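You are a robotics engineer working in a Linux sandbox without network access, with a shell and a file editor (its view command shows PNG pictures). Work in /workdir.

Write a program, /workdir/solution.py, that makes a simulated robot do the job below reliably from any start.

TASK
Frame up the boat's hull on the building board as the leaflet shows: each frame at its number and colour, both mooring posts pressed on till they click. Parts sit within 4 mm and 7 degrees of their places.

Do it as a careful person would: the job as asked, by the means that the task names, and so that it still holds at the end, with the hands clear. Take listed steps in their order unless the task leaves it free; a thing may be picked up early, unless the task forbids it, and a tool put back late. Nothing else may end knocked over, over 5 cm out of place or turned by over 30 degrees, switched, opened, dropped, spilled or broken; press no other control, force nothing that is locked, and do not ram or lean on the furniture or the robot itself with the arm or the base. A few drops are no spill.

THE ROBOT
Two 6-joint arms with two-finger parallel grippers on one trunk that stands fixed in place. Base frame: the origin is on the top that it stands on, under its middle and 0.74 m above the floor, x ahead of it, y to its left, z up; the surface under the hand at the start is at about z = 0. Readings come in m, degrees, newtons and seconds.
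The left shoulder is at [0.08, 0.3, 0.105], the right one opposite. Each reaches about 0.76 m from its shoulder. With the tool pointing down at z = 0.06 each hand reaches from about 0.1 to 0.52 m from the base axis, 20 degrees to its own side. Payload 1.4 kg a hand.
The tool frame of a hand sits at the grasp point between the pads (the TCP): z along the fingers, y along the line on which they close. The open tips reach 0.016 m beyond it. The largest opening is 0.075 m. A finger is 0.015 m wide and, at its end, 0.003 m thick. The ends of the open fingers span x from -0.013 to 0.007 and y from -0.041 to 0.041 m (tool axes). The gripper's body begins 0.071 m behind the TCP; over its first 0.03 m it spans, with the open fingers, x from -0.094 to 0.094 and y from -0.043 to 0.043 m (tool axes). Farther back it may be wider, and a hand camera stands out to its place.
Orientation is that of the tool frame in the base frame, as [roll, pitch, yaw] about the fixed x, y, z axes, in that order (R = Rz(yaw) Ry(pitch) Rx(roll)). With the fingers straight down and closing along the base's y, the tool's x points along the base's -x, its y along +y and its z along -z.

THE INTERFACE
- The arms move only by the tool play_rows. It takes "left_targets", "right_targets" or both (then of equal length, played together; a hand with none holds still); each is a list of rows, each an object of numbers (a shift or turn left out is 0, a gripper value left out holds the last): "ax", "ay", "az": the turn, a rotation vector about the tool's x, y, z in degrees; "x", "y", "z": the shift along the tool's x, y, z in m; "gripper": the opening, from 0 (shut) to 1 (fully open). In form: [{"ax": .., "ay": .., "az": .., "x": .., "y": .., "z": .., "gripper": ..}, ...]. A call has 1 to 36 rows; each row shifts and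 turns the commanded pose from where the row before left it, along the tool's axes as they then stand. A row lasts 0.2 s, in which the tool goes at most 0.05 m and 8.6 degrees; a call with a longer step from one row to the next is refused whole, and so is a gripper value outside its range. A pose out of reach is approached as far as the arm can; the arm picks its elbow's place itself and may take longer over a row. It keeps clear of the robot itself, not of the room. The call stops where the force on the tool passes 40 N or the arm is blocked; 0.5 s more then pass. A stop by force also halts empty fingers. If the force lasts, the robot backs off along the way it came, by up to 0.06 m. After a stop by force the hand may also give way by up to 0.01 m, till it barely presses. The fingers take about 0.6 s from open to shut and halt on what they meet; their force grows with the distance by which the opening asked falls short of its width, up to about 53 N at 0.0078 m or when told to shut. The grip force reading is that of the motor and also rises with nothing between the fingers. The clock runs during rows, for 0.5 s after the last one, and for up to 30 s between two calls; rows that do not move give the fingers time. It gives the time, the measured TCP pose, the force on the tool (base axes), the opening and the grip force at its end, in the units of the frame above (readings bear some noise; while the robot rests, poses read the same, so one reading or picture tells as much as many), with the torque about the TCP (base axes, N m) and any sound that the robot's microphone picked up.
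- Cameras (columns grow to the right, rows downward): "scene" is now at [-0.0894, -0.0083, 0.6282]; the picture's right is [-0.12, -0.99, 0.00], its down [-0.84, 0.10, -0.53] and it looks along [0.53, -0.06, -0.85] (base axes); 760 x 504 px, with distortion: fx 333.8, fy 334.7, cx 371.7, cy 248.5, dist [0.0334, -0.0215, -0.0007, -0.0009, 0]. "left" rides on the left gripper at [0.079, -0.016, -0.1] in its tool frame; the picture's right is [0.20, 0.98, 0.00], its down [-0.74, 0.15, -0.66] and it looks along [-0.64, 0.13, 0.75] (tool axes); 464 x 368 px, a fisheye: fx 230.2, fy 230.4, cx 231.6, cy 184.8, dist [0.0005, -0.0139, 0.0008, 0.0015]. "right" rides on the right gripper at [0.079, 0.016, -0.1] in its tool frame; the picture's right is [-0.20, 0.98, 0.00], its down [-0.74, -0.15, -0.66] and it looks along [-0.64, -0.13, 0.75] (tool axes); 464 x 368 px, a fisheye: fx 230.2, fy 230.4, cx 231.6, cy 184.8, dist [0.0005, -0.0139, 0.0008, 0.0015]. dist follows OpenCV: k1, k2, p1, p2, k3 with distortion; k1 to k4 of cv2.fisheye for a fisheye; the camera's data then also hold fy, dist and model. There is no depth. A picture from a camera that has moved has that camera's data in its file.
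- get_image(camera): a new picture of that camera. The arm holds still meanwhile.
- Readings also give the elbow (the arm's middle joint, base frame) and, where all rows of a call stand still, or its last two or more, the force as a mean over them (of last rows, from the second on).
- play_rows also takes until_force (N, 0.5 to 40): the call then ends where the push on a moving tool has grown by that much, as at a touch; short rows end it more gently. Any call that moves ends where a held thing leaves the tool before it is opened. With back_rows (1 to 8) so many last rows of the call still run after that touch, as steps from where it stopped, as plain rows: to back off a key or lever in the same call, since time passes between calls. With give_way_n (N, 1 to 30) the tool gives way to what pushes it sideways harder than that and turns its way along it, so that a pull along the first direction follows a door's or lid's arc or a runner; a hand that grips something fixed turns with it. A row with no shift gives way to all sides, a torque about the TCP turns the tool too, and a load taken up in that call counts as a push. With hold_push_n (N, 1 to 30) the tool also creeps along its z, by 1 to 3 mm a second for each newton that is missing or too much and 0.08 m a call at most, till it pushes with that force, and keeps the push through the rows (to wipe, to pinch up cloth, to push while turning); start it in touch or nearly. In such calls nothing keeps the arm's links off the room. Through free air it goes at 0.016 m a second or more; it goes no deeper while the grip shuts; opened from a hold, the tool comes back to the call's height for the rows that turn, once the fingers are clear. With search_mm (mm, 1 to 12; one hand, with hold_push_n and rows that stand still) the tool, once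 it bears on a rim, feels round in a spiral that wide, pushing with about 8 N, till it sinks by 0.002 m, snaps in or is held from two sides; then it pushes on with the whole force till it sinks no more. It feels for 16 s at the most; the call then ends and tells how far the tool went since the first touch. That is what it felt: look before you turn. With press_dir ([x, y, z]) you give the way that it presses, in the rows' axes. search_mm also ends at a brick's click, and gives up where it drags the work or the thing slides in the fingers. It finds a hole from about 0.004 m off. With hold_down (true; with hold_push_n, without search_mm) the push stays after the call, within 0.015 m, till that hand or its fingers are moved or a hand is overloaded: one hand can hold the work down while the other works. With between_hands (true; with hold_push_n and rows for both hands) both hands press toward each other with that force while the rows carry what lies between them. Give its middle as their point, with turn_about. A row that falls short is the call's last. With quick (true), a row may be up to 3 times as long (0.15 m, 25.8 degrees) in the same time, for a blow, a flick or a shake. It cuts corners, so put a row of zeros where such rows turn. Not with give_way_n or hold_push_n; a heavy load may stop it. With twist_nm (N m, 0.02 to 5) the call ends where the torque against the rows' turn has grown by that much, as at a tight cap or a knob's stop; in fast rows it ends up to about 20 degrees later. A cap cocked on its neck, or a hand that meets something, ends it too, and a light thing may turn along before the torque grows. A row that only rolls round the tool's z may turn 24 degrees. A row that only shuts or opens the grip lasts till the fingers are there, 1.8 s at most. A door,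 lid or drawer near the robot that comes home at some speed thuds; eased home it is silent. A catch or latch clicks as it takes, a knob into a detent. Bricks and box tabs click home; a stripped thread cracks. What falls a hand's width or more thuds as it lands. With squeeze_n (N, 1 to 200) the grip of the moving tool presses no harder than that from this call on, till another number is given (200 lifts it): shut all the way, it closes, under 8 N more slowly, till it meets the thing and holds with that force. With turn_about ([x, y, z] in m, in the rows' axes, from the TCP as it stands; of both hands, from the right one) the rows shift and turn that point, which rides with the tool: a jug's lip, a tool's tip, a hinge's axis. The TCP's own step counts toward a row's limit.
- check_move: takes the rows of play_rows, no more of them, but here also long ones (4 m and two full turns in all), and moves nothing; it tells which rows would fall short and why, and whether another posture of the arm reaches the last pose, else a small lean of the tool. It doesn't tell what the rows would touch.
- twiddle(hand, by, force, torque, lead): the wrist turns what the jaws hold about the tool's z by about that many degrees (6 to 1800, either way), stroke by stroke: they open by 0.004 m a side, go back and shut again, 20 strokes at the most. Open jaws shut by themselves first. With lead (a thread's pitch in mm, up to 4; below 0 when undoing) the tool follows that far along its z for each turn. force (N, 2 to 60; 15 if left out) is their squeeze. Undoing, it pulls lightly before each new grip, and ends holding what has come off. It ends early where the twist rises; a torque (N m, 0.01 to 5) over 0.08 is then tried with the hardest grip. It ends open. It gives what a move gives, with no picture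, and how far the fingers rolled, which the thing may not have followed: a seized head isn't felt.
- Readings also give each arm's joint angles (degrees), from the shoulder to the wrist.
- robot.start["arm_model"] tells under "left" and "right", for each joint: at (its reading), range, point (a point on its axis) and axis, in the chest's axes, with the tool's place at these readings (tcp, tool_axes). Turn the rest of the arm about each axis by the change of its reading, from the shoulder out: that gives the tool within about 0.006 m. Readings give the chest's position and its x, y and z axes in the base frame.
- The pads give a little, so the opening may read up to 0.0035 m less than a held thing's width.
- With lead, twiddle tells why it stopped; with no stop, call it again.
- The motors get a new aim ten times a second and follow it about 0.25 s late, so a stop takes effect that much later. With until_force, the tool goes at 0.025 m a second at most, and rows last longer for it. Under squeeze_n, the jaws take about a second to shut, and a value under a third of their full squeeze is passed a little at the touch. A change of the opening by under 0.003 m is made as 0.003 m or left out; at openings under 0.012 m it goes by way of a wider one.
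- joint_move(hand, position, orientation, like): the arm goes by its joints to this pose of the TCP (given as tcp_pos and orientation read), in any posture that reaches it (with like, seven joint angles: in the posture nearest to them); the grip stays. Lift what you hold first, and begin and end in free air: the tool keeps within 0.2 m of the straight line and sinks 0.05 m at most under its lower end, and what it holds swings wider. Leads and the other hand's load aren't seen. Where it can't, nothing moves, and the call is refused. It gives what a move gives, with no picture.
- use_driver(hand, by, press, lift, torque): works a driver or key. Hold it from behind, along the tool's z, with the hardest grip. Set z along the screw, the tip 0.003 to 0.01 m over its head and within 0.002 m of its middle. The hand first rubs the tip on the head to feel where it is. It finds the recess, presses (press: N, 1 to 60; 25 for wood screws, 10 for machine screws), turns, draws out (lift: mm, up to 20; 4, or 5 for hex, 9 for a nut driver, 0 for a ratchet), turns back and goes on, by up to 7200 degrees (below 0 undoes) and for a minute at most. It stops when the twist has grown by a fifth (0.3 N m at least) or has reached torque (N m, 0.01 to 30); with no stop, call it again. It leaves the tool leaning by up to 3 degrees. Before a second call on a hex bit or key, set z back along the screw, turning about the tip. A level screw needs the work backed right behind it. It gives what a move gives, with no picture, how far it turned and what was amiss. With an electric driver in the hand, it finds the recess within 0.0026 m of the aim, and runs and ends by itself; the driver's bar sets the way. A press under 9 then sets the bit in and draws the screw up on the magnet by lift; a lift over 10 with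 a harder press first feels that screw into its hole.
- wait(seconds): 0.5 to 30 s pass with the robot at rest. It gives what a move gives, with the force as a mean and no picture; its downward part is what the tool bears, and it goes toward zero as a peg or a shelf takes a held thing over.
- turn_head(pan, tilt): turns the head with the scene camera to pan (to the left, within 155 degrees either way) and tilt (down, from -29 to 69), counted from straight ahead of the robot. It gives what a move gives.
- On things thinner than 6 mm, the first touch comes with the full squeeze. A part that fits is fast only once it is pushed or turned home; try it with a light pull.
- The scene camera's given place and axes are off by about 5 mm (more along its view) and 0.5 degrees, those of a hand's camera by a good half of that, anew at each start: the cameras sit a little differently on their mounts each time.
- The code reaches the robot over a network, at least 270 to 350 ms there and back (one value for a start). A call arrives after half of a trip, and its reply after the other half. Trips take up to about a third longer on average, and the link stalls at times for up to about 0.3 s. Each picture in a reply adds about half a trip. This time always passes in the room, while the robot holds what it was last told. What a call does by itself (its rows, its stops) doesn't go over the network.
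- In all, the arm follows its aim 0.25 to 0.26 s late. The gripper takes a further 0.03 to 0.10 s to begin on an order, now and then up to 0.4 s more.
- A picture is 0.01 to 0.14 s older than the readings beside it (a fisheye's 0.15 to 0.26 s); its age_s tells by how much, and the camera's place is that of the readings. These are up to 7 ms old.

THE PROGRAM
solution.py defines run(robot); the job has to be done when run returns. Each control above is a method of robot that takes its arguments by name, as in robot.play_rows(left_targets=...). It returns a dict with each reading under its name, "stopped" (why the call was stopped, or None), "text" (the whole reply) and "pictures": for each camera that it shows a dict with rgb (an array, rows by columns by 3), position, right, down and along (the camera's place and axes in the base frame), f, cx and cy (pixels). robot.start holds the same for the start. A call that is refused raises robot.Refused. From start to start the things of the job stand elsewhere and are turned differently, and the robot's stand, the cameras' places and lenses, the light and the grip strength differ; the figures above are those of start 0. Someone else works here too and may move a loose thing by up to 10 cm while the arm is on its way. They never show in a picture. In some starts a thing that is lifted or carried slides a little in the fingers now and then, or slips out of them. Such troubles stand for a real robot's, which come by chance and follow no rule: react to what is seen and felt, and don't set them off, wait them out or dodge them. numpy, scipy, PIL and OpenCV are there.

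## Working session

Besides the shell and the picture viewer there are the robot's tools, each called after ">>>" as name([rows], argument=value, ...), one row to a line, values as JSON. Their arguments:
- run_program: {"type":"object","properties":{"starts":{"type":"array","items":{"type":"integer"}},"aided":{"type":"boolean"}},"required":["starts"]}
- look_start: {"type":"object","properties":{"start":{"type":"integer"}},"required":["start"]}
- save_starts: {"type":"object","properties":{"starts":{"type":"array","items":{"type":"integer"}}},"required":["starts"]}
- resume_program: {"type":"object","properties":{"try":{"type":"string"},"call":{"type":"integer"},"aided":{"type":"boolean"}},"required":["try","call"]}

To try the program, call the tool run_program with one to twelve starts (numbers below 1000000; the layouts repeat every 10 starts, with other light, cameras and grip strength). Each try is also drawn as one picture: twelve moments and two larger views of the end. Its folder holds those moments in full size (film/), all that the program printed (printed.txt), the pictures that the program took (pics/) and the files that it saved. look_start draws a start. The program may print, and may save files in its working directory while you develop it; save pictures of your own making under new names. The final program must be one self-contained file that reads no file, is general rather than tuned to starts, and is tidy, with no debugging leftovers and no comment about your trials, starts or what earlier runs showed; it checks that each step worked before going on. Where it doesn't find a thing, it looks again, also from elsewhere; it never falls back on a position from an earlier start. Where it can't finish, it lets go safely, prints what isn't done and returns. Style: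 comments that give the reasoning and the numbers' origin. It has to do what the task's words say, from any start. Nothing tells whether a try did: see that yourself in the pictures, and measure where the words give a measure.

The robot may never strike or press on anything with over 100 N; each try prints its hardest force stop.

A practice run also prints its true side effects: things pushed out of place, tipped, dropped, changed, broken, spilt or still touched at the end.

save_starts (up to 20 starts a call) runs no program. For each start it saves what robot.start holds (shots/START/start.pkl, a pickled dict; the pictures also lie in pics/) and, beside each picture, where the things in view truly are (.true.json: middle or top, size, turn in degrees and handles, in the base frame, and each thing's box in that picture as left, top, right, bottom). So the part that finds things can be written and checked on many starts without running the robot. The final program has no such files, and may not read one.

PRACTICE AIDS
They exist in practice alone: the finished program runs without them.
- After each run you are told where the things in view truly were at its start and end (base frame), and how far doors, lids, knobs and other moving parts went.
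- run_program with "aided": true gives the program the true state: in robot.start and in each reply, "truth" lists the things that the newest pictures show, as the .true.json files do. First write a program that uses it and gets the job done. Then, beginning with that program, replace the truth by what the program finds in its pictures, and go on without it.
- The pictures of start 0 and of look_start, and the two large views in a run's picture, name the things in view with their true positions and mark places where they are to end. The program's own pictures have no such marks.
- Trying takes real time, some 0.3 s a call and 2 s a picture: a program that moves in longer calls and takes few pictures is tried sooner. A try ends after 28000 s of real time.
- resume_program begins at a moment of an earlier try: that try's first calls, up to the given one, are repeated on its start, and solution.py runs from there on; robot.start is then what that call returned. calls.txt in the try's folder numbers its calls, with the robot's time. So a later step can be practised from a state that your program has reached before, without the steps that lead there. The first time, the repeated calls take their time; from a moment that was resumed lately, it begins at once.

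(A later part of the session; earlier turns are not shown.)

```bash
cd /workdir && cat src/i_job.py
```

```text
# ---------------------------------------------------------------- the job

PANS = (0, 25, -25)  # of the head, for a first look and for two more


class Job:
    def __init__(self, robot):
        self.robot, self.room = robot, Room()
        self.arms = [Arm(robot, side) for side in ("left", "right")]
        self.arms[0].other, self.arms[1].other = self.arms[::-1]
        self.board = Node(np.eye(4), shape=board_shape())
        self.stand = Node(np.eye(4), shape=stand_shape())
        self.racks = [Node(np.eye(4), shape=rack_shape()) for _ in range(2)]
        self.slots = [Seat(rack, pose(k * RACK_PITCH, 0, 10), 66) for rack in self.racks for k in range(4)]
        self.parts, self.heel, self.upset = make_parts(self.board), 0.0, False
        self.busy = self.last = self.errand = None  # the latest arm, part and move
        self.steps = [self.parts[first:last] for first, last in ((0, 1), (1, 9), (9, 12), (12, 14), (14, 16), (16, 18))]
        (self.keel,), self.frames, self.beds, self.stringers, self.decks, self.posts = self.steps

    # ---- getting about

    def park(self, arm, posture=PARKED):
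        """Fold the arm and swing it aside; only there does it stretch out, if at all."""
        parked, posture = (joints * [arm.sign, 1, 1, 1, 1, 1] for joints in (PARKED, posture))
        path = []
        if arm.aim[0] * arm.sign < PARKED[0] - 5:
            path = route(self.room, arm, np.append(np.clip(arm.aim[0], -50, 50), PARKED[1:]), arm.opening) + [parked]
        if path or np.abs(arm.aim - posture).max() > 3:
            arm.play(arm.paced(path + [posture], 48))

    def travel(self, arm, goal, opening=None):
        """Go by a safe way to a true tool pose."""
        if not arm.other.held:
            self.park(arm.other)
        self.busy, arm.fix, arm.fresh, arm.lag, arm.glides = arm, np.eye(4), True, np.zeros(6), 0
        arm.note(arm.reply)
        joints = arm.joints_for(goal)
        if arm.aim[0] * arm.sign > PARKED[0] - 5:
            self.park(arm)
            arm.play(arm.paced([np.append(arm.sign * 50, PARKED[1:])], 48))
        path = route(self.room, arm, joints, max(arm.opening, opening or 0))
        if not arm.play(arm.paced(path, 32 if arm.held else 42, 1), opening):
            raise Mishap(f"the {arm.side} arm was stopped on its way ({arm.reply['stopped']})")

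    def back_off(self, arm):
        """Come up and away from whatever went wrong."""
        arm.lag = np.zeros(6)
        if not arm.held:
            arm.grip(arm.opening + 6)
        arm.play(arm.line(shifted(arm.tool.world(), (UP if arm.held else outward(arm.tool.world())) * 50), 10, 1))

    # ---- the overview

    def overview(self, pan):
        for arm in self.arms:
            self.park(arm, OUT_OF_SIGHT)
        self.robot.turn_head(pan=pan, tilt=52)
        picture = self.robot.get_image(camera="scene")["pictures"]["scene"]
        return Search(View(picture, Node(camera_pose(picture))))

    def survey(self, pan):
        """Find the board, the stand and the racks with all that is in them, and the parts on the bare table."""
        search = self.overview(pan)
        score = search.locate(self.board, [self.board], "white", count=10)
        search.claim([self.board])
        self.board.doubt = None  # all else is measured from it
        self.keel.rest_in(Seat(self.stand, pose(-8.5, 0, 8), 24), on_table(1.5, 0.3))
        for stringer, (x, y) in zip(self.stringers, ((102.9, -39), (96.9, -79))):
            stringer.rest_in(Seat(self.stand, pose(x, y, 18), 15), on_table(2, 0.7))
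        bodies = [self.stand, self.keel] + self.stringers
        scores = [score, search.locate(self.stand, bodies, "wood", count=4)]
        search.claim(bodies)
        blank = Shape(self.frames[1].shape.solids[:1])
        for rack in self.racks:
            bodies = [rack] + [Node(slot.local, None, rack, blank) for slot in self.slots[:4]]
            scores.append(search.locate(rack, bodies, "wood", 180, 4))
            search.claim(bodies)
        if min(scores) < 0.48:
            raise Mishap("the board, the stand and the racks are not all to be seen")
        # Which frame is in which slot shows in the coloured patch at its top.
        patch = np.stack(np.meshgrid([-1.0, 1], [-6, -2, 2, 6], [55, 59]), -1).reshape(-1, 3)
        seen = np.array([search.colour_at(apply(slot.world(), patch)) for slot in self.slots])
        misfit = seen - PAINT_LOG[[PAINT_INDEX[colour] for colour in COLOURS]][:, None]
        misfit = (hue_of(misfit) ** 2).sum(-1) + 0.5 * misfit.mean(-1) ** 2
        for frame, slot in zip(self.frames, linear_sum_assignment(misfit)[1]):
            frame.rest_in(self.slots[slot], [0.4, 1.5, 0.1, 0.5, 2, 0.5])
        self.room.bodies = [self.board, self.stand, *self.racks, self.keel, *self.frames, *self.stringers]
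        log("survey", np.round(scores, 2), linear_sum_assignment(misfit)[1] , step_of(self.board.local))
        search = Search(search.view)
        search.claim(self.room.bodies)
        for part in self.decks + self.beds + self.posts:
            self.find_on_table(search, part)
        self.room.set_clutter(search.clutter())

    def find_on_table(self, search, part):
        """Look for a part that stands upright on the bare table; True if it is found."""
        last, part.parent, part.seat = part.world(), None, None
        score = search.locate(part, [part], part.paint, part.period, 6)
        log("found", part.name, round(score, 2), step_of(part.local)[[0, 1, 5]])
        if score > 0.55:
            part.rest_in(Seat(None, part.local, 15), on_table(2, 3))
            search.claim([part])
            self.room.bodies.append(part)
        else:
            part.local = last
        return score > 0.55

    # ---- finding a part again

    def seek(self, part):
        """Look for a part that has fallen or been moved, alone or with what bears it; True if it is found."""
        root, last = part.chain()[-1], [part.centre()] if part.last_seat else []
        if (part.fell or root is self.board) and self.hunt(part, last.pop()):
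            return True
        for pan in PANS:
            search = self.overview(pan)
            if root in (self.stand, *self.racks) and pan == PANS[0] and self.follow(search, root):
                part.rest_in(part.last_seat, part.doubt)
                return True
            self.room.bodies = [body for body in self.room.bodies if body is not part]
            search.claim(self.room.bodies)
            found = part.paint != "ply" and self.find_on_table(search, part)
            self.room.set_clutter(search.clutter())
            # Found where a close look has just missed it, the part does not stand as the head takes it to.
            if found and all(norm(part.centre() - place) > 10 for place in last):
                return True
            patches = search.patches(LIT_PLY if part.paint == "ply" else PAINT_INDEX[part.paint], part.radius, 5, 3)
            if any(self.hunt(part, place) for place in [*last, *patches]):
                return True
            last = []
        return False

    def follow(self, search, root):
        """If the stand or a rack has been moved, find it anew; True if so."""
        family, before, search = self.room.family(root), root.local, Search(search.view)
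        search.claim([body for body in self.room.bodies if body not in family])
        staying = search.slide(root, family, 5)[0]
        search.locate(root, family, "wood", 360, 4)
        log("follow", staying, search.slide(root, family, 1)[0], step_of(inv(before) @ root.local))
        if search.slide(root, family, 1)[0] < staying + 0.05:
            root.local = before
            return False
        search.claim(family)
        self.room.set_clutter(search.clutter())
        return True

    def hunt(self, part, place):
        """Look closely round a place for a part that may lie any way; True if it is found."""
        self.room.bodies = [body for body in self.room.bodies if body is not part]
        part.lose(fell=True)
        place = place * (1 - UP) + 30 * UP
        views = self.views_of(place)
        part.fell = False
        if not views:
            return False
        hunt = Hunt(views, part, self.room.bodies, place)
        share = hunt.best()
        log("HUNT", part.name, len(views), share, part.centre(), np.arccos(part.local[2, 2]) / DEG)
        if share < 0.55:
            part.local = hunt.last
            return False
        bearer = hunt.bearer()
        local = part.local if bearer is None else inv(bearer.world()) @ part.local
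        part.rest_in(Seat(bearer, local, 20 if bearer is None else 66 if part in self.frames else 50), [1.5] * 3 + [2] * 3)
        self.room.bodies.append(part)
        for home in part.homes:
            if part not in self.posts and self.seated(part, home):
                self.leave_in(part, home)
        return True

    # ---- close looks

    def calibrate(self, arm):
        """Learn where the camera sits from the fingers, and the joints' offsets from the board."""
        seen = 0
        for k, (x, heading, pitch) in enumerate(((-40, 0, 35), (-110, 25, 25), (0, -55, 30))):
            tool = self.board.world() @ pose(arm.sign * x, -25, 110 - 10 * k, az=90) @ pointing(arm.sign * heading, pitch)
            tool = max((shifted(tool, [-back, 0, 0]) for back in range(0, 90, 10)),
                       key=lambda tool: min(leeway(arm.joints_for(tool)), 8))
            self.travel(arm, tool, (75, 45, 20)[k])
            view = arm.picture()
            view.fingers = arm.shells
            if k == 0:
                fit([view], arm.shells, self.room.bodies, [arm.camera])
            view.fingers = arm.hand[:2]
            fit([view], [self.board], self.room.bodies, [arm.tool], tries=8)
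            view.fingers = arm.shells
            result = fit([view], [self.board] + arm.shells, self.room.bodies, [arm.tool, arm.camera], 5)
            log("calibrate", arm.side, result.support(self.board), result.support(*arm.shells))
            if result.support(self.board)[0] > 0.6:
                seen += 1
                arm.learn(result)
                arm.camera.expect(arm.camera.local, result.spread(arm.camera) + np.diag([0.1] * 3 + [0.001] * 3))
            log("   ", arm.error, step_of(inv(arm.mount) @ arm.camera.local))
        if seen < 2:
            raise Mishap(f"the {arm.side} hand does not see the board where the head saw it")

    def sight(self, arm, part, first):
        """Measure a part that is not in this hand."""
        root = part.chain()[-1]
        family, level = self.room.family(root), np.abs(root.local[2, :3]).max() > 0.9999 and not part.seat.air
        if root is not self.board:
            shift, yaw = (6, 6 if root is part else 2.5) if first else (1, 1)
            root.expect(root.local, turned_doubt(root.local, on_table(shift, yaw)) if level else [4 if first else 1] * 6)
        free = list(dict.fromkeys(node for node in (arm.tool, root, part) if node is not self.board))
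        view, trials = arm.picture(), []
        starts = [node.local for node in free]
        # From afar, a bed looks square and a lying post's ends look alike.
        twin = 90 if part in self.beds else 180 if part in self.posts and abs(part.local[2, 2]) < 0.5 else 0
        for yaw in (0, twin) if twin and first and part is root else (0,):
            for node, start in zip(free, starts):
                node.local = start
            if yaw:
                part.expect(pose(*part.centre(), az=yaw) @ shifted(part.local, -part.centre()))
            result = fit([view], family, self.room.bodies, free)
            trials.append((merit(result.sets, free) / max(len(result.which), 1), result, [node.local for node in free]))
            log("      sight", part.name, trials[-1][0], result.support(part), result.support(*family), step_of(inv(root.prior) @ root.local), step_of(inv(part.prior) @ part.local))
        _, result, poses = max(trials, key=lambda trial: trial[0])
        share, count = result.support(part)
        shown = share >= 0.5 and count >= 12
        for node, found in zip(free, poses if shown else starts):
            node.local = found
        if not shown:
            part.lose(fell=False)
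            raise Mishap(f"the {part.name} is not where it was seen")
        arm.learn(result)

    def watch(self, arm, first=False):
        """Measure the held part and, near it, the boat."""
        part, boat, view = arm.held, self.room.family(self.board), arm.picture()
        loose = [other for other in [self.keel] + self.frames * (part not in self.frames) + self.decks if other.done]
        if self.keel.done:
            self.keel.expect(self.keel.prior)  # it rights itself when it is left alone
        result = fit([view], boat + [part], self.room.bodies, [arm.tool, arm.palm] + loose)
        if self.has_slid(arm, view, *result.support(part)):
            result = fit([view], boat + [part], self.room.bodies, result.free)
        log("      watch", result.support(part), result.support(*boat), "tool", step_of(inv(arm.tool.prior) @ arm.tool.local), "palm", step_of(arm.palm.local))
        arm.learn(result)
        if first:  # lower down, the boat may hide the part
            arm.palm.expect(arm.palm.local)

    def has_slid(self, arm, view, share, count):
        """If the held part shows clearly better somewhere else between the pads, take it to be there."""
        if share > 0.9 or not count:
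            return False
        part = arm.held
        part.parent = slide = Node(np.eye(4), [5, 0.3, 5, 0.5, 7, 0.5], arm.palm)
        better, part.parent = fit([view], [part], self.room.bodies, [slide], tries=6).support(part), arm.palm
        if better[0] < share + 0.06 + 3 / count or better[1] < 0.7 * count:
            return False
        log("SLID", share, count, better, step_of(slide.local))
        part.expect(slide.local @ part.local)
        return True

    def views_of(self, place):
        """Pictures of a place from above and from three sides, by the arm that gets there more easily."""
        def viewpoints(arm):
            ahead = np.arctan2(*(place - arm.foot[:3, 3])[1::-1]) / DEG
            for heading, pitch in ((0, 0), (-70, 20), (0, 40), (70, 20)):
                # 30 mm to the camera's side of the fingers, the place shows clear of them.
                tools = np.array([pose(*place) @ pointing(ahead + heading * share, pitch + more) @ pose(-30, 0, -back)
                                  for more, share, back in itertools.product((0, 15, 30, 45), (1, 0.6), (105, 140))])
                joints = arm.joints_for(tools)
                good = (leeway(joints) > 4) & (self.room.clearance(arm, joints, FULL_OPENING, floor=80) > 12)
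                yield from [(k, tools[k]) for k in np.nonzero(good)[0][:1]]

        options = {arm: list(viewpoints(arm)) for arm in self.arms}
        arm = min(self.arms, key=lambda arm: sum(k - 20 for k, _ in options[arm]) - arm.sign * place[1] / 100)
        views = []
        for _, tool in options[arm]:
< truncated lines 271-368 >
...          if gate.height and (gate.level(part.error(seat)) > gate.height - 3 or gate.ends.any()):
                    self.watch(arm)
                passed = not gate.height or gate.level(part.error(seat)) < gate.height - 1.8
            if not passed:
                log("  STUCK", part.error(seat))
                index = np.argmin([abs(other.height - other.level(part.error(seat))) for other in seat.gates[:index + 1]])
                hunches[index].miss((tried - seat.gates[index].place)[:2])
            elif gate is seat.gates[-1]:
                way = np.linspace(at, at * [1, 1, 0] - 4 * UP, 3 + int(abs(at[2]) / 3))[1:]
                arm.shift((way - at) @ seat.world()[:3, :3].T)
                return True
            else:
                index += 1
        return False

    def draw_on(self, arm, part, seat, at, place, gate, hunch):
        """Feel a hole onto its peg or tab; returns whether it is on, and the new `at`.

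        Tilted and set down short of its place, the part has the peg's edge in its hole.  It is drawn along,
        pressing with a few newtons, till the hole's wall must have met the peg, and is then set upright."""
        def follow(start, *legs):
            steps = [start]
            for end, rows in legs:
                steps += list(np.linspace(steps[-1], end, rows + 1)[1:])
            poses = np.array([seat.world() @ pose(x, y, z, ay=tilt) for x, y, z, tilt in steps])
            arm.nudge(poses[1:] @ inv(poses[0]))

        (x, y, _), level, tilt = place, gate.height - gate.depth * hunch.firmness, seat.tilt
        end = np.array([x / 3, y, min(level - 3, gate.height - 8)])
        follow([*at, tilt], ([*place, tilt], 1 + 2 * (at[2] > place[2] + 3)), ([x, y, level + 1, tilt], 5),
               ([gate.draw, y, level, tilt], 14), ([x / 3, y, level - 1, tilt], 6), ([*end, 0], 5))
        log("  upright", part.error(seat), arm.reply[arm.side + "_force"], hunch.firmness)
        self.watch(arm)
        log("  seen", part.error(seat))
        off = self.unrocked(part, seat)
        if part.error(seat)[2] < min(gate.height - 2, 0.76 * gate.height) and norm(off[:2]) < 4:
            return True, end
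        # Pressed too lightly, it skips over the edge; too firmly, friction holds it where it was set down.
        hunch.firmness = np.clip(hunch.firmness * (1.25 if off[0] * np.sign(gate.draw) > 0.5 else 0.75), 0.45, 1.6)
        hover = np.append(place[:2], seat.gates[0].hover(tilt)[2])
        follow([*end, 0], ([*hover, 0], 5), ([*hover + 10 * UP, tilt], 3), ([*hover + 3 * UP, tilt], 3), ([*hover, tilt], 3), ([*hover, tilt], 1))
        self.watch(arm)
        log("  lifted", part.error(seat))
        return False, hover + (self.unrocked(part, seat) - hover).clip(-4, 4) * 0.8

    @staticmethod
    def askew(part, seat):
        """How far the part is turned from the way it should go in; 1 is just tolerable."""
        turned = part.error(seat)[3:] - [0, seat.tilt, 0]
        swing = np.abs(np.cross(turned * DEG, part.shape.corners)).max(0)
        return max(*(swing / [1.2, 1.2, 2.2 + abs(seat.tilt)]), norm(turned) / 1.5)

    @staticmethod
    def press(arm, point, most):
        """Push straight down at a point, harder and harder up to `most` newtons, till a post clicks."""
        change, start = arm.springs(point) @ UP, arm.aim
        for push in range(3, most + 1, 3):
            if arm.snapped or not arm.play([start - change * (push - 1.5), start - change * push]):
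                break
            log("  press", push, arm.snapped, arm.reply[arm.side + "_force"])
        arm.play(arm.paced([start], 6))

    def thumb(self, arm, post):
        """Press a post that stands on its peg home with the shut fingers' ends."""
        upright = self.viewpoint(arm, post.world()[:3, 3], 20)

        def over(height):
            return shifted(upright, apply(post.world(), post.shape.high * UP) + height * UP - (upright @ TIP)[:3, 3])

        self.travel(arm, over(LOOK_HEIGHT), 0)
        for height in (12, 6, 6):
            self.sight(arm, post, False)
            arm.glide(over(height))
        arm.play(arm.line(over(-4), 3))
        self.press(arm, post.world()[:3, 3], 30)
        arm.play(arm.line(over(LOOK_HEIGHT), 10, 1), 40)

    def insert(self, arm, part, seat):
        hover, hunches = seat.gates[0].hover(seat.tilt) + 2 * UP, [Hunch(gate) for gate in seat.gates]
        self.travel(arm, self.carrying(arm, seat, np.append(hover[:2], seat.rise)))
        for _ in range(4):
            self.watch(arm, True)
            for _ in range(5):
                arm.glide(self.carrying(arm, seat, hover))
                self.watch(arm)
                log("  hover", part.error(seat) - np.append(hover, [0, seat.tilt, 0]))
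                if norm(part.error(seat)[:2] - hover[:2]) < 3 and self.askew(part, seat) < 1:
                    break
            self.heel = turn_of(self.keel.local)[0]
            if self.lower(arm, part, seat, hunches):
                return
            arm.shift(np.outer(np.arange(4, max(hover[2] + 16 - part.error(seat)[2], 9), 4), UP))
        raise Mishap(f"the {part.name} does not go in")

    @staticmethod
    def carrying(arm, seat, offset):
        """The tool pose that holds the part so far from a seat."""
        return seat.world() @ pose(*offset, ay=seat.tilt) @ inv(arm.held.world()) @ arm.tool.world()

    def put(self, arm, part, seat):
        if seat.air:
            self.travel(arm, self.carrying(arm, seat, 0 * UP))
            part.seat = seat
            part.expect(part.local, [1] * 6)
            return
        if seat.gates:
            arm.snapped = False
            self.insert(arm, part, seat)
            if part in self.posts:
                self.press(arm, part.world()[:3, 3], 18)  # any harder, and it slides in the fingers
            log("  down", part.error(seat))
        else:
            self.travel(arm, pose(z=seat.rise) @ self.carrying(arm, seat, 0 * UP))
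            arm.play(arm.line(pose(z=-6) @ self.carrying(arm, seat, 0 * UP), 4))
        arm.shift([2 * UP, 4 * UP])
        if not seat.gates:
            off = inv(seat.local) @ part.world()
            seat = Seat(None, shifted(seat.local, seat.local[:3, :3] @ off[:3, 3] * (1 - UP)), seat.rise)
        part.rest_in(seat, [0.7, 1, 3, 1.5, 1.5, 1] if seat.gates else on_table(2, 3))
        self.let_go(arm, 35)
        if part in self.beds and seat.gates:  # the frames hide a bed from where the hand now is
            self.travel(arm, self.viewpoint(arm, seat.world()[:3, 3], 30))
        self.sight(arm, part, not seat.gates)
        if part in self.posts and seat.gates and not arm.snapped and norm(part.error(seat)[:2]) < 4:
            self.thumb(arm, part)
            self.sight(arm, part, False)
        log("RESULT", part.name, part.error(seat))
        if seat.gates and not (self.seated(part, seat) and (arm.snapped or part not in self.posts)):
            part.rest_in(Seat(seat.bearer, part.local, seat.rise), [1] * 6)
            raise Mishap(f"the {part.name} does not sit right")
        if seat.gates:
            self.leave_in(part, seat)

    def leave_in(self, part, seat):
        """A part that sits right is where its seat is, within the seat's play."""
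        part.rest_in(seat, [0.4, 0.4, 0.2, 0.5, 0.1, 0.15] if part is self.keel else [0.3, 0.2, 0.2, 0.3, 0.6, 1.5])
        part.done = seat in part.homes

    @staticmethod
    def seated(part, seat):
        """The task allows 4 mm and 7 degrees; a part that has caught is, at one end, as high as that gate."""
        error, ends = part.error(seat), part.shape.corners * [1, 0, 1]
        off = apply(pose(*error), ends) - ends
        lowest = min(gate.height for gate in seat.gates if gate.height)
        return norm(off.mean(0)[:2]) < 3.5 and off[:, 2].max() < min(0.6 * lowest, 5) and norm(error[3:]) < 6.5

    def viewpoint(self, arm, place, pitch):
        """A tool pose that looks at a place on the boat from the robot's side."""
        tool = pose(*place + 60 * UP, az=yaw_of(self.board.world()) + 90) @ pose(-20) @ pointing(0, pitch)
        return max((tool @ pose(back, 0, 0) for back in range(0, 90, 10)), key=lambda tool: min(leeway(arm.joints_for(tool)), 8))

    # ---- deciding

    def vacant(self, part, seats):
        middles = [apply(other.seat.world(), other.middle) for other in self.parts
                   if other is not part and other.seat and other.paint == part.paint and other is not self.keel]
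        return [seat for seat in seats if all(norm(apply(seat.world(), part.middle) - middle) > 8 for middle in middles)]

    def table_stops(self, part, face, count=3):
        """Roomy places near the table's middle for the part to lie on one of its faces, at eight turns."""
        lying = pose(z=-apply(face, part.shape.corners - part.middle)[:, 2].min()) @ face @ pose(*-part.middle)
        places = np.array(list(itertools.product(range(170, 400, 15), range(-180, 181, 15), [0])), float)
        seats = []
        for yaw in range(0, 360, 45):
            outline = apply(pose(az=yaw) @ lying, part.shape.points[::len(part.shape.points) // 30])
            points = (places[:, None] + outline).reshape(-1, 3)
            gaps = self.room.distance(points, np.full(len(points), 50.0), [part]).reshape(len(places), -1).min(1)
            rating = np.where(gaps > 10, gaps - np.hypot(places[:, 0] - 300, places[:, 1]) / 10, -np.inf)
            for _ in range(count):
                best = places[rating.argmax()]
                seats += [Seat(None, pose(*best, az=yaw) @ lying, 20)] * int(np.isfinite(rating.max()))
                rating[np.linalg.norm(places - best, axis=1) < 50] = -np.inf
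        return seats

    def stops(self, part):
        """Where a part can wait upright: a frame in another's free slot, the smaller parts on the table."""
        if part in self.frames:
            return self.vacant(part, [seat for frame in self.frames if frame is not part for seat in frame.homes])
        return [] if part is self.keel else self.table_stops(part, part.faces[0])

    def plan(self, part):
        """Home if one grip serves both ends; else by way of a stop, or of the other hand."""
        homes = self.vacant(part, part.homes)
        usual = Planner(self.room, self.arms, part, homes, part.grips)
        move = usual.home()
        if part.seat.air or move and move.price < STOP_PRICE + 2:
            return move
        stops = self.stops(part)
        move = cheapest([move, usual.to_stop(stops, part.grips)])
        if move and move.price < 4 * STOP_PRICE:
            return move
        # A part that has fallen over is taken in any way that it can be, if only to get it out into the open.
        anyhow = Planner(self.room, self.arms, part, homes, part.rescues)
        lying = [stop for face in part.faces[1:] for stop in self.table_stops(part, face, 2)]
        moves = [move, anyhow.home(), usual.to_stop(stops, part.rescues), anyhow.to_stop(lying, part.rescues)]
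        return cheapest(moves) or usual.to_other_hand() or anyhow.to_stop(lying, part.rescues, np.zeros(len(lying)))

    def set_down(self, arm):
        """Put the held part on the table, on whichever face the hand can best manage."""
        part = arm.held
        grips = Grips([(inv(part.world()) @ arm.tool.world(), arm.opening, 0)])
        stops = [stop for face in part.faces for stop in self.table_stops(part, face)]
        prices = Planner(self.room, self.arms, part, stops, grips).ends[arm][:, 0]
        self.put(arm, part, stops[prices.argmin()])

    def advance(self, parts):
        """Do the next thing toward seating one of the parts."""
        for arm in self.arms:
            if arm.held and arm.held.seat is None:  # its move went wrong: once more, and then a new grip
                move, self.errand = self.errand, None
                return self.put(arm, arm.held, move.seat) if move and move.arm is arm else self.set_down(arm)
        if self.last in parts and self.last.seat is None and self.seek(self.last) and self.last.done:
            return
        # A part that is on its way goes on; otherwise the hardest goes first, while there is room.
        moves = []
        for part in sorted(parts, key=lambda part: part is not self.last):
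            move = part.seat and self.vacant(part, part.homes) and self.plan(part)
            moves += [(move.price, part, move)] if move else []
            if part is self.last and (moves or part.seat and part.seat.air):
                break
        if not moves:
            return self.find_a_way(parts)
        _, self.last, move = max(moves, key=lambda entry: entry[0])
        log("PLAN", self.last.name, move.arm.side, "home" if move.seat in self.last.homes else "air" if move.seat.air else "stop", round(np.arccos(-move.hold[2, 2]) / DEG), apply(move.hold, [0, 0, 10]), move.price)
        self.errand = move
        if self.take(self.last, move):
            self.put(move.arm, self.last, move.seat)

    def find_a_way(self, parts):
        """None of the parts can be taken as things stand."""
        for arm in self.arms:
            if arm.held:
                return self.set_down(arm)
        for part in parts:
            if part.seat:
                part.lose(fell=True)
            if self.seek(part):
                return
        raise Mishap(f"the {parts[0].name} is nowhere to be seen")

    def persist(self, action, tries, finished):
        """Repeat an action, backing off after each mishap, till it has had its effect."""
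        for attempt in range(tries):
            checkpoint(self)
            try:
                if self.upset and self.busy:
                    self.back_off(self.busy)
                self.upset = False
                action(attempt)
            except (Mishap, self.robot.Refused) as mishap:
                print(f"Trouble: {mishap}.")
                log("MISHAP", mishap)
                self.upset = True
            if not self.upset and finished():
                return True
        return False

    def prepare(self, attempt):
        self.survey(PANS[attempt])
        for arm in self.arms:
            self.calibrate(arm)

    def clear_hands(self, _):
        for arm in sorted(self.arms, key=lambda arm: not arm.held):
            if arm.held:
                self.set_down(arm)
            self.park(arm)

    def build(self):
        if not self.persist(self.prepare, len(PANS), lambda: True):
            return
        for group in self.steps:
            while parts := [part for part in group if not part.done]:
                if not self.persist(lambda _: self.advance(parts), 12, lambda: any(part.done for part in parts)):
                    return


def run(robot):
    job = Job(robot)
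    job.build()
    job.persist(job.clear_hands, 3, lambda: True)
    missing = [part.name for part in job.parts if not part.done]
    print("Not done: " + ", ".join(missing) if missing else "The hull is framed up and both posts have clicked.")
```

```bash
cd /workdir && sed -n 268,372p src/i_job.py
```

```text
        arm = min(self.arms, key=lambda arm: sum(k - 20 for k, _ in options[arm]) - arm.sign * place[1] / 100)
        views = []
        for _, tool in options[arm]:
            self.travel(arm, tool, FULL_OPENING)
            views.append(arm.snapshot())
        return views

    # ---- handling

    def take(self, part, move):
        arm, hold = move.arm, move.hold

        def over(height):
            tool = part.world() @ hold
            return shifted(tool, outward(tool) * height)

        part.expect(part.local @ move.way)
        self.travel(arm, over(LOOK_HEIGHT), move.width + 2 * OPEN_GAP)
        expected = part.world()
        self.sight(arm, part, True)
        if norm(turn_of(inv(expected) @ part.world())) > 30:
            return False
        offsets, out = apply(part.world(), part.shape.points) - (over(0) @ TIP)[:3, 3], outward(over(0))
        above = 8 + (offsets @ out)[np.linalg.norm(np.cross(offsets, out), axis=1) < move.width / 2 + 18].max()
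        for _ in range(3):
            arm.glide(over(above))
            self.sight(arm, part, False)
            off = (inv(over(above) @ TIP) @ arm.tool.world() @ TIP)[:3, 3]
            log("  over", off)
            if norm(off) < 1.8:
                break
        if not arm.play(arm.line(over(0), 6), until_force=18):
            part.shun(hold)
            raise Mishap(f"the fingers met something on the way to the {part.name}")
        off = step_of(inv(over(0)) @ arm.tool.world())
        arm.grip(0)
        log("closed", arm.opening, "off", off)
        if not -4 < arm.opening - move.width < 3 or arm.opening < 1.5:
            arm.grip(move.width + 2 * OPEN_GAP - 6)
            part.shun(hold)
            raise Mishap(f"the fingers did not close on the {part.name} as they should")
        # The pads centre the part and square it up; the rest stays as it was seen.
        arm.palm.expect(np.eye(4), [1.2, 0.4, 1.2, 0.8, 1.5, 0.6])
        part.parent, arm.held = arm.palm, part
        part.expect(inv(hold @ pose(off[0], 0, off[2], 0, off[4], 0)))
        rise, part.seat = part.seat.rise, None
        if arm.other.held:
            self.let_go(arm.other, 60)
        if not arm.play(arm.line(pose(z=rise) @ arm.tool.world(), 10)):
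            part.lose(fell=True)
            self.let_go(arm, 10)
            raise Mishap(f"the {part.name} did not come free")
        return True

    def let_go(self, arm, distance):
        arm.held = None
        arm.grip(arm.opening + 2 * RELEASE_GAP + 3)
        arm.play(arm.line(shifted(arm.tool.world(), outward(arm.tool.world()) * distance), 12, 1))

    def line_up(self, arm, part, seat, at, place, play, stroke):
        """Bring the part to hover at `place`; `at` is where the command now puts it.

        A stroke up and down frees the joints, and they then follow a correction to about 0.4 mm."""
        for _ in range(4):
            off = self.unrocked(part, seat) - place
            if (np.abs(off[:2]) < 0.7 * play)[play > 0].all() and -1.3 < off[2] < 3:
                break
            heights = np.array([0.6, 1, 1, 0.7, 0.45, 0.25, 0.1, 0, 0]) * stroke
            arm.shift((place - at + np.outer(heights, UP)) @ seat.world()[:3, :3].T)
            self.watch(arm)
            at = place + (self.unrocked(part, seat) - place).clip(-4, 4) * [0.8, 0.8, 0.6] * np.append(play > 0, True)
            log("  peck", part.error(seat) - np.append(place, [0, seat.tilt, 0]), self.unrocked(part, seat) - place)
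        return at

    def unrocked(self, part, seat):
        """The part's offset from where the seat would be, were the boat not rocked by the touch."""
        if seat.bearer is not self.keel:
            return part.error(seat)[:3]
        resting = self.keel.world() @ pose(ax=self.heel - turn_of(self.keel.local)[0])
        return part.error(Seat(None, resting @ seat.local, 0))[:3]

    def lower(self, arm, part, seat, hunches):
        """Take the part down through its gates; where it catches, lift it and try a little aside."""
        at, index = part.error(seat)[:3], 0
        for _ in range(10):
            gate = seat.gates[index]
            place = gate.hover(seat.tilt) + hunches[index].best()
            if gate.play.any():
                stroke = min(seat.gates[index - 1].height - 4 - place[2], 10) if index else 10
                at = self.line_up(arm, part, seat, at, place, gate.play, stroke)
                if self.askew(part, seat) > 2.5:
                    return False
            tried = self.unrocked(part, seat)
            if gate.draw:
                passed, at = self.draw_on(arm, part, seat, at, place, gate, hunches[index])
            else:
                way = np.linspace(place, np.append(place[:2], gate.height - 5 - max(gate.level(part.error(seat)) - part.error(seat)[2], 0)), 5)
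                arm.shift((way - at)[int(norm(place - at) < 0.3):] @ seat.world()[:3, :3].T)
                at = way[-1]
                log("  gate", gate.height, part.error(seat))
                if gate.height and (gate.level(part.error(seat)) > gate.height - 3 or gate.ends.any()):
                    self.watch(arm)
                passed = not gate.height or gate.level(part.error(seat)) < gate.height - 1.8
            if not passed:
                log("  STUCK", part.error(seat))
```

```bash
cd /workdir && cat src/a_base.py src/c_vision.py
```

```text
import collections
import itertools

import cv2
import numpy as np
from scipy.linalg import block_diag
from scipy.optimize import linear_sum_assignment
from scipy.spatial.transform import Rotation

# ---------------------------------------------------------------- poses
# Lengths are in mm and angles in degrees, except at the robot's interface.
# A pose is a 4 x 4 matrix; a "step" is (x, y, z, turn about x, y, z).

DEG = np.pi / 180
UP = np.array([0.0, 0.0, 1.0])


def turn(vector):
    """Rotation matrix of a rotation vector."""
    return cv2.Rodrigues(np.asarray(vector, float) * DEG)[0]


def turn_of(matrix):
    """Rotation vector of a rotation matrix."""
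    return Rotation.from_matrix(matrix[:3, :3]).as_rotvec(degrees=True)


def pose(x=0.0, y=0.0, z=0.0, ax=0.0, ay=0.0, az=0.0):
    result = np.eye(4)
    result[:3, :3] = turn([ax, ay, az])
    result[:3, 3] = x, y, z
    return result


def step_of(matrix):
    return np.concatenate([matrix[:3, 3], turn_of(matrix)])


def inv(matrix):
    result = np.eye(4)
    result[:3, :3] = matrix[:3, :3].T
    result[:3, 3] = -matrix[:3, :3].T @ matrix[:3, 3]
    return result


def apply(matrix, points):
    return np.asarray(points, float) @ matrix[:3, :3].T + matrix[:3, 3]


def shifted(matrix, offset):
    """The same pose, moved along the outer frame's axes."""
    result = matrix.copy()
    result[:3, 3] += offset
    return result


def yaw_of(matrix):
    return np.arctan2(matrix[1, 0], matrix[0, 0]) / DEG


def unit(vectors):
    return vectors / (np.linalg.norm(vectors, axis=-1, keepdims=True) + 1e-12)


def norm(vector):
    return float(np.linalg.norm(vector))


# ---------------------------------------------------------------- seeing
# Every thing is a small 3D model.  Its pose is found by laying the model's edges
# on the picture's edges, which is good to a fraction of a pixel.

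class Node:
    """A frame whose pose (in its parent, or the room) is known only roughly."""

    def __init__(self, local, doubt=None, parent=None, shape=None):
        self.parent, self.shape, self.doubt = parent, shape, None
        self.expect(local, doubt)

    def expect(self, local, doubt=None):
        """`doubt` is a covariance, or the six standard deviations of a step."""
        self.local, self.prior = local.copy(), local.copy()
        if doubt is not None:
            self.doubt = np.diag(np.square(doubt)) if np.ndim(doubt) == 1 else doubt

    def surprise(self):
        step = step_of(inv(self.prior) @ self.local)
        return step @ np.linalg.solve(self.doubt, step)

    def world(self):
        return self.local if self.parent is None else self.parent.world() @ self.local

    def chain(self):
        return [self] + ([] if self.parent is None else self.parent.chain())


class View:
    """A picture with its lens, taken from the frame `node` (x right, y down, z along) past the `fingers`."""

    def __init__(self, picture, node, fingers=()):
        self.node, self.fingers = node, list(fingers)
        self.rgb = np.asarray(picture["rgb"], np.float32)
        self.focal = np.array([picture["f"], picture.get("fy", picture["f"])], float)
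        self.centre = np.array([picture["cx"], picture["cy"]], float)
        self.dist = np.array(picture.get("dist", np.zeros(5)), float)
        self.fisheye = picture.get("model") == "fisheye"
        self.smooth = cv2.GaussianBlur(self.rgb, (0, 0), 0.6)
        self.size = np.array(self.rgb.shape[1::-1])

    def lens(self, points):
        """Pixels of points given in the camera's frame."""
        k = self.dist
        if self.fisheye:
            radius = np.hypot(points[..., 0], points[..., 1]) + 1e-9
            angle = np.arctan2(radius, points[..., 2])
            s = np.minimum(angle, 1.6) ** 2
            scale = angle * (1 + s * (k[0] + s * (k[1] + s * (k[2] + s * k[3])))) / radius
            return points[..., :2] * scale[..., None] * self.focal + self.centre
        depth = np.maximum(points[..., 2], 1e-3)
        x, y = points[..., 0] / depth, points[..., 1] / depth
        s = np.minimum(x * x + y * y, 2.5)
        scale = 1 + s * (k[0] + s * (k[1] + s * k[4]))
        flat = np.stack([x * scale + 2 * k[2] * x * y + k[3] * (s + 2 * x * x),
                         y * scale + 2 * k[3] * x * y + k[2] * (s + 2 * y * y)], -1)
        return flat * self.focal + self.centre

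    def project(self, points):
        return self.lens(apply(inv(self.node.world()), points))

    def rays(self, pixels):
        """Unit directions in the room of the given pixels (the lens undone by iteration)."""
        wanted = (np.asarray(pixels, float) - self.centre) / self.focal
        flat = wanted.copy()
        for _ in range(5):
            radius = np.linalg.norm(flat, axis=-1, keepdims=True) + 1e-9
            angle = radius if self.fisheye else np.arctan(radius)
            local = np.concatenate([flat * np.sin(angle) / radius, np.cos(angle)], -1)
            flat += wanted - (self.lens(local) - self.centre) / self.focal
        return local @ self.node.world()[:3, :3].T

    def on_level(self, pixels, height):
        rays, eye = self.rays(pixels), self.node.world()[:3, 3]
        return eye + rays * ((height - eye[2]) / np.minimum(rays[..., 2:], -1e-3))

    def inside(self, pixels, rim=4):
        good = ((pixels > rim) & (pixels < self.size - 1 - rim)).all(-1)
        if self.fisheye:  # the image circle ends at 60 degrees
            good &= np.linalg.norm((pixels - self.centre) / self.focal, axis=-1) < 1.04 - rim / 230
        return good

    def sample(self, pixels, image=None):
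        grid = pixels.astype(np.float32)
        return cv2.remap(self.smooth if image is None else image, grid[..., 0], grid[..., 1],
                         cv2.INTER_CUBIC, borderMode=cv2.BORDER_REPLICATE)


def cast(eye, rays, bodies):
    """What each ray meets first: its distance, the paint and the solid's identity."""
    depth = np.where(rays[:, 2] < 0, (eye[2] + 0.5) / np.maximum(-rays[:, 2], 1e-6), 1e6)
    paint = np.full(len(rays), TABLE)
    owner = np.zeros(len(rays), np.int64)
    for body in bodies:
        back = inv(body.world())
        start, way = apply(back, eye), rays @ back[:3, :3].T
        way = np.where(np.abs(way) < 1e-9, 1e-9, way)
        near, far = body.shape.bounds(start, way)
        some = np.nonzero((near < far) & (far > 0) & (near < depth))[0]
        if not len(some):
            continue
        for index, solid in enumerate(body.shape.solids):
            hit = solid.hit(start, way[some])
            first = hit < depth[some]
            depth[some[first]] = hit[first]
            paint[some[first]] = solid.paint_at(start + way[some[first]] * hit[first, None], back[:3, 2])
            owner[some[first]] = id(body) + index
    return depth, paint, owner


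def colour_match(one, other, paint_one, paint_other):
    """How well (0 to 1) the colours on an edge's two sides suit the paints expected there.

    Ratios of colours do not depend on the camera's cast, and hue ratios not on shade."""
    seen = np.log(one + 10) - np.log(other + 10)
    wanted = (PAINT_LOG[paint_one] - PAINT_LOG[paint_other])[:, None]
    seen_light, wanted_light = seen.mean(-1), wanted.mean(-1)
    seen_hue, wanted_hue = seen - seen_light[..., None], wanted - wanted_light[..., None]
    size = np.linalg.norm(wanted_hue, axis=-1)
    shade = np.abs(seen_light - wanted_light)  # shaded faces also look warmer
    hue_error = np.linalg.norm(seen_hue - wanted_hue, axis=-1) / (0.12 + 0.5 * size + 0.15 * shade)
    light_error = shade / np.where(size > 0, 0.65 + 0.1 * np.abs(wanted_light), 1.0)
    return np.exp(-0.5 * (hue_error ** 2 + light_error ** 2))


class Edges:
    """The model edges that one view should show, and the picture's edges near each."""

    def __init__(self, view, targets, bodies, reach, spacing=3.0):
        self.view, self.targets = view, targets
        eye, bodies = view.node.world()[:3, 3], bodies + view.fingers
        columns = [self.outline(index, body, eye, spacing) for index, body in enumerate(targets)]
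        which, local, place, pixel, normal, owner, outer = map(np.concatenate, zip(*columns))
        distance = np.linalg.norm(place - eye, axis=1)
        keep = np.nonzero(cast(eye, unit(place - eye), bodies)[0] > distance - 0.2)[0]
        beside = [cast(eye, view.rays(pixel[keep] + side * 1.8 * normal[keep]), bodies) for side in (1, -1)]
        own = [hit[2] == owner[keep] for hit in beside]
        # An edge counts where its solid shows beside it and nothing nearer crowds it.
        crowded = [~mine & (hit[0] < distance[keep] - 12) for mine, hit in zip(own, beside)]
        good = np.where(outer[keep], own[0] != own[1], own[0] & own[1]) & ~crowded[0] & ~crowded[1]
        keep = keep[good]
        self.which, self.local = which[keep], local[keep]
        self.pixel, self.normal = pixel[keep], normal[keep]
        self.paints = [hit[1][good] for hit in beside]
        self.search(reach)

    def outline(self, index, body, eye, spacing):
        shape, frame, view = body.shape, body.world(), self.view
        sight = apply(inv(frame), eye) - shape.points
        front = (shape.faces * sight[:, None]).sum(-1) > 0
        outer = front[:, 0] != front[:, 1]
        some = np.nonzero(outer | (front[:, 0] & shape.sharp))[0]
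        place = apply(frame, shape.points[some])
        pixel = view.project(place)
        along = view.project(apply(frame, shape.points[some] + shape.along[some] * 0.1)) - pixel
        # Thin the points out to about one for every few pixels of edge.
        covered = np.cumsum(np.minimum(np.linalg.norm(along, axis=1) * 10 * shape.pitch[some] / spacing, 1))
        good = view.inside(pixel) & (np.diff(np.floor(covered), prepend=0) > 0)
        some, along = some[good], unit(along[good])
        probe = place[good] + shape.faces[some].sum(1) @ frame[:3, :3].T * 0.03
        return (np.full(len(some), index), shape.points[some], probe, pixel[good],
                along[:, ::-1] * [1, -1], id(body) + shape.solid[some], outer[some])

    def search(self, reach):
        """Rate every edge that the picture has within `reach` pixels across each model edge."""
        self.offsets = np.arange(-reach - 2, reach + 2.01, 0.5)
        self.place = self.quality = np.zeros((len(self.pixel), 1))
        if not len(self.pixel) or not reach:
            return
        line = self.pixel[:, None] + self.offsets[:, None] * self.normal[:, None]
        along = self.normal[:, None, ::-1] * [1, -1]
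        colour = np.maximum(sum(self.view.sample(line + k * along) for k in (-1, 0, 1)) / 3, 0)
        slope = np.linalg.norm(colour[:, 2:] - colour[:, :-2], axis=-1)
        before, middle, after = slope[:, 2:-4], slope[:, 3:-3], slope[:, 4:-2]
        peak = (middle >= before) & (middle > after) & self.view.inside(line[:, 4:-4], 3)
        fine = 0.25 * (after - before) / np.maximum(2 * middle - before - after, 1e-6)
        match = colour_match(colour[:, 8:], colour[:, :-8], *self.paints)
        contrast = middle / (np.linalg.norm(colour[:, 4:-4], axis=-1) * 0.05 + 3)
        quality = peak * match * contrast ** 2 / (1 + contrast ** 2)
        quality[self.paints[0] == self.paints[1]] *= 0.6  # grain and shade look like such edges
        best = np.argsort(-quality, axis=1)[:, :2 + int(reach) // 2]
        self.place = np.take_along_axis(self.offsets[4:-4] + np.clip(fine, -0.3, 0.3), best, 1)
        self.quality = np.take_along_axis(quality, best, 1)

    def linearise(self, free):
        """How far each model edge has moved across itself, and its slope by each free step."""
        place = np.zeros_like(self.local)
        for index, body in enumerate(self.targets):
            place[self.which == index] = apply(body.world(), self.local[self.which == index])
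        pixel = self.view.project(place)
        slope = np.stack([((self.view.project(place + 0.01 * axis) - pixel) * self.normal).sum(1) * 100
                          for axis in np.eye(3)], 1)
        jacobian = np.zeros((len(place), 6 * len(free)))
        for k, node in enumerate(free):
            sign = np.array([node in body.chain() for body in self.targets], float)
            sign = sign[self.which] - (node in self.view.node.chain())
            frame = node.world()
            twist = np.cross(place - frame[:3, 3], slope) * DEG
            jacobian[:, 6 * k:6 * k + 6] = np.hstack([slope @ frame[:3, :3], twist @ frame[:3, :3]]) * sign[:, None]
        return ((pixel - self.pixel) * self.normal).sum(1), jacobian

    def agreement(self, moved, width):
        return self.quality * np.exp(-0.5 * ((self.place - moved[..., None]) / width) ** 2)


EDGE_NOISE = 1.2  # px; more than a single point's scatter, since neighbours err alike


def settle(sets, free, widths):
    """Gauss-Newton steps with each point drawn to the edges near it; returns the information."""
    stiffness = block_diag(*[np.linalg.inv(node.doubt) for node in free])
    for width in widths:
        information = stiffness.copy()
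        pull = -stiffness @ np.concatenate([step_of(inv(node.prior) @ node.local) for node in free])
        for edges in sets:
            moved, jacobian = edges.linearise(free)
            share = edges.agreement(moved, width)
            share *= edges.quality.clip(0, 0.5) * 2 / (share.sum(1, keepdims=True) + 0.08)
            scaled = jacobian / max(EDGE_NOISE, width) ** 2
            information += scaled.T @ (jacobian * share.sum(1)[:, None])
            pull += scaled.T @ (share * (edges.place - moved[:, None])).sum(1)
        for node, step in zip(free, np.linalg.solve(information, pull).reshape(-1, 6)):
            node.local = node.local @ pose(*step)
    return information


def merit(sets, free, width=1.0):
    """The edges' agreement with the picture, less the price of leaving the expected poses."""
    total = sum(edges.agreement(edges.linearise([])[0], width).max(1).sum() for edges in sets)
    return total - sum(node.surprise() for node in free)


def fit(views, targets, bodies, free, reach=None, tries=3):
    """Move the `free` nodes till the `targets` lie on the pictures; `bodies` may hide them."""
    root = block_diag(*[np.linalg.cholesky(node.doubt) for node in free])
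    if reach is None:  # as far as the doubts let most of the edges stray
        strays = np.vstack([Edges(view, targets, bodies, 0, 8.0).linearise(free)[1] @ root for view in views])
        reach = int(np.clip(2.5 * np.percentile([0, *np.linalg.norm(strays, axis=1)], 85), 5, 32))
    sets = [Edges(view, targets, bodies, reach, 4.0) for view in views]
    # Draw poses from the doubts and start from the best, lest a wrong edge catch the model.
    draws = np.random.default_rng(0).normal(size=(1500, len(root))) * np.linspace(0, 1.5, 1500)[:, None]
    score = -0.5 * (draws ** 2).sum(1)
    draws = draws @ root.T
    for edges in sets:
        table = np.stack([edges.agreement(np.full(len(edges.pixel), at), 1 + reach / 8).max(1)
                          for at in edges.offsets], 1)
        column = (edges.linearise(free)[1] @ draws.T - edges.offsets[0]) * 2 + 0.5
        score += np.take_along_axis(table, column.astype(int).clip(0, table.shape[1] - 1), 1).sum(0)
    start, results = [node.local for node in free], []
    for index in [0, *np.argsort(-score)[:tries]]:
        for node, local, step in zip(free, start, draws[index].reshape(-1, 6)):
            node.local = local @ pose(*step)
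        settle(sets, free, [1 + reach / 5, 1 + reach / 8, 2, 1.5, 1.2])
        results.append((merit(sets, free), [node.local for node in free]))
    for node, local in zip(free, max(results, key=lambda result: result[0])[1]):
        node.local = local
    if reach > 15:  # after so long a way, other edges are in sight
        return fit(views, targets, bodies, free, 10, tries)
    for near, widths in ((5, [2, 1.5, 1.2]), (3, [1.2, 0.9, 0.8, 0.8])):
        sets = [Edges(view, targets, bodies, near) for view in views]
        information = settle(sets, free, widths)
    return Fit(sets, free, information)


class Fit:
    """The outcome of a fit: how well each target is borne out, and how sure each pose is."""

    def __init__(self, sets, free, information):
        self.sets, self.free = sets, free
        self.covariance = np.linalg.inv(information)
        self.which = np.concatenate([edges.which for edges in sets])
        self.agreed = np.concatenate([edges.agreement(edges.linearise([])[0], 1.0).max(1) for edges in sets])
        self.telling = np.concatenate([edges.paints[0] != edges.paints[1] for edges in sets])

    def support(self, *bodies):
        """Share of the bodies' edges between two paints that the picture shows, and their number."""
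        mine = np.isin(self.which, [self.sets[0].targets.index(body) for body in bodies]) & self.telling
        return float((self.agreed[mine] > 0.15).sum() / max(mine.sum(), 1)), int(mine.sum())

    def spread(self, node):
        k = 6 * self.free.index(node)
        return self.covariance[k:k + 6, k:k + 6]
```

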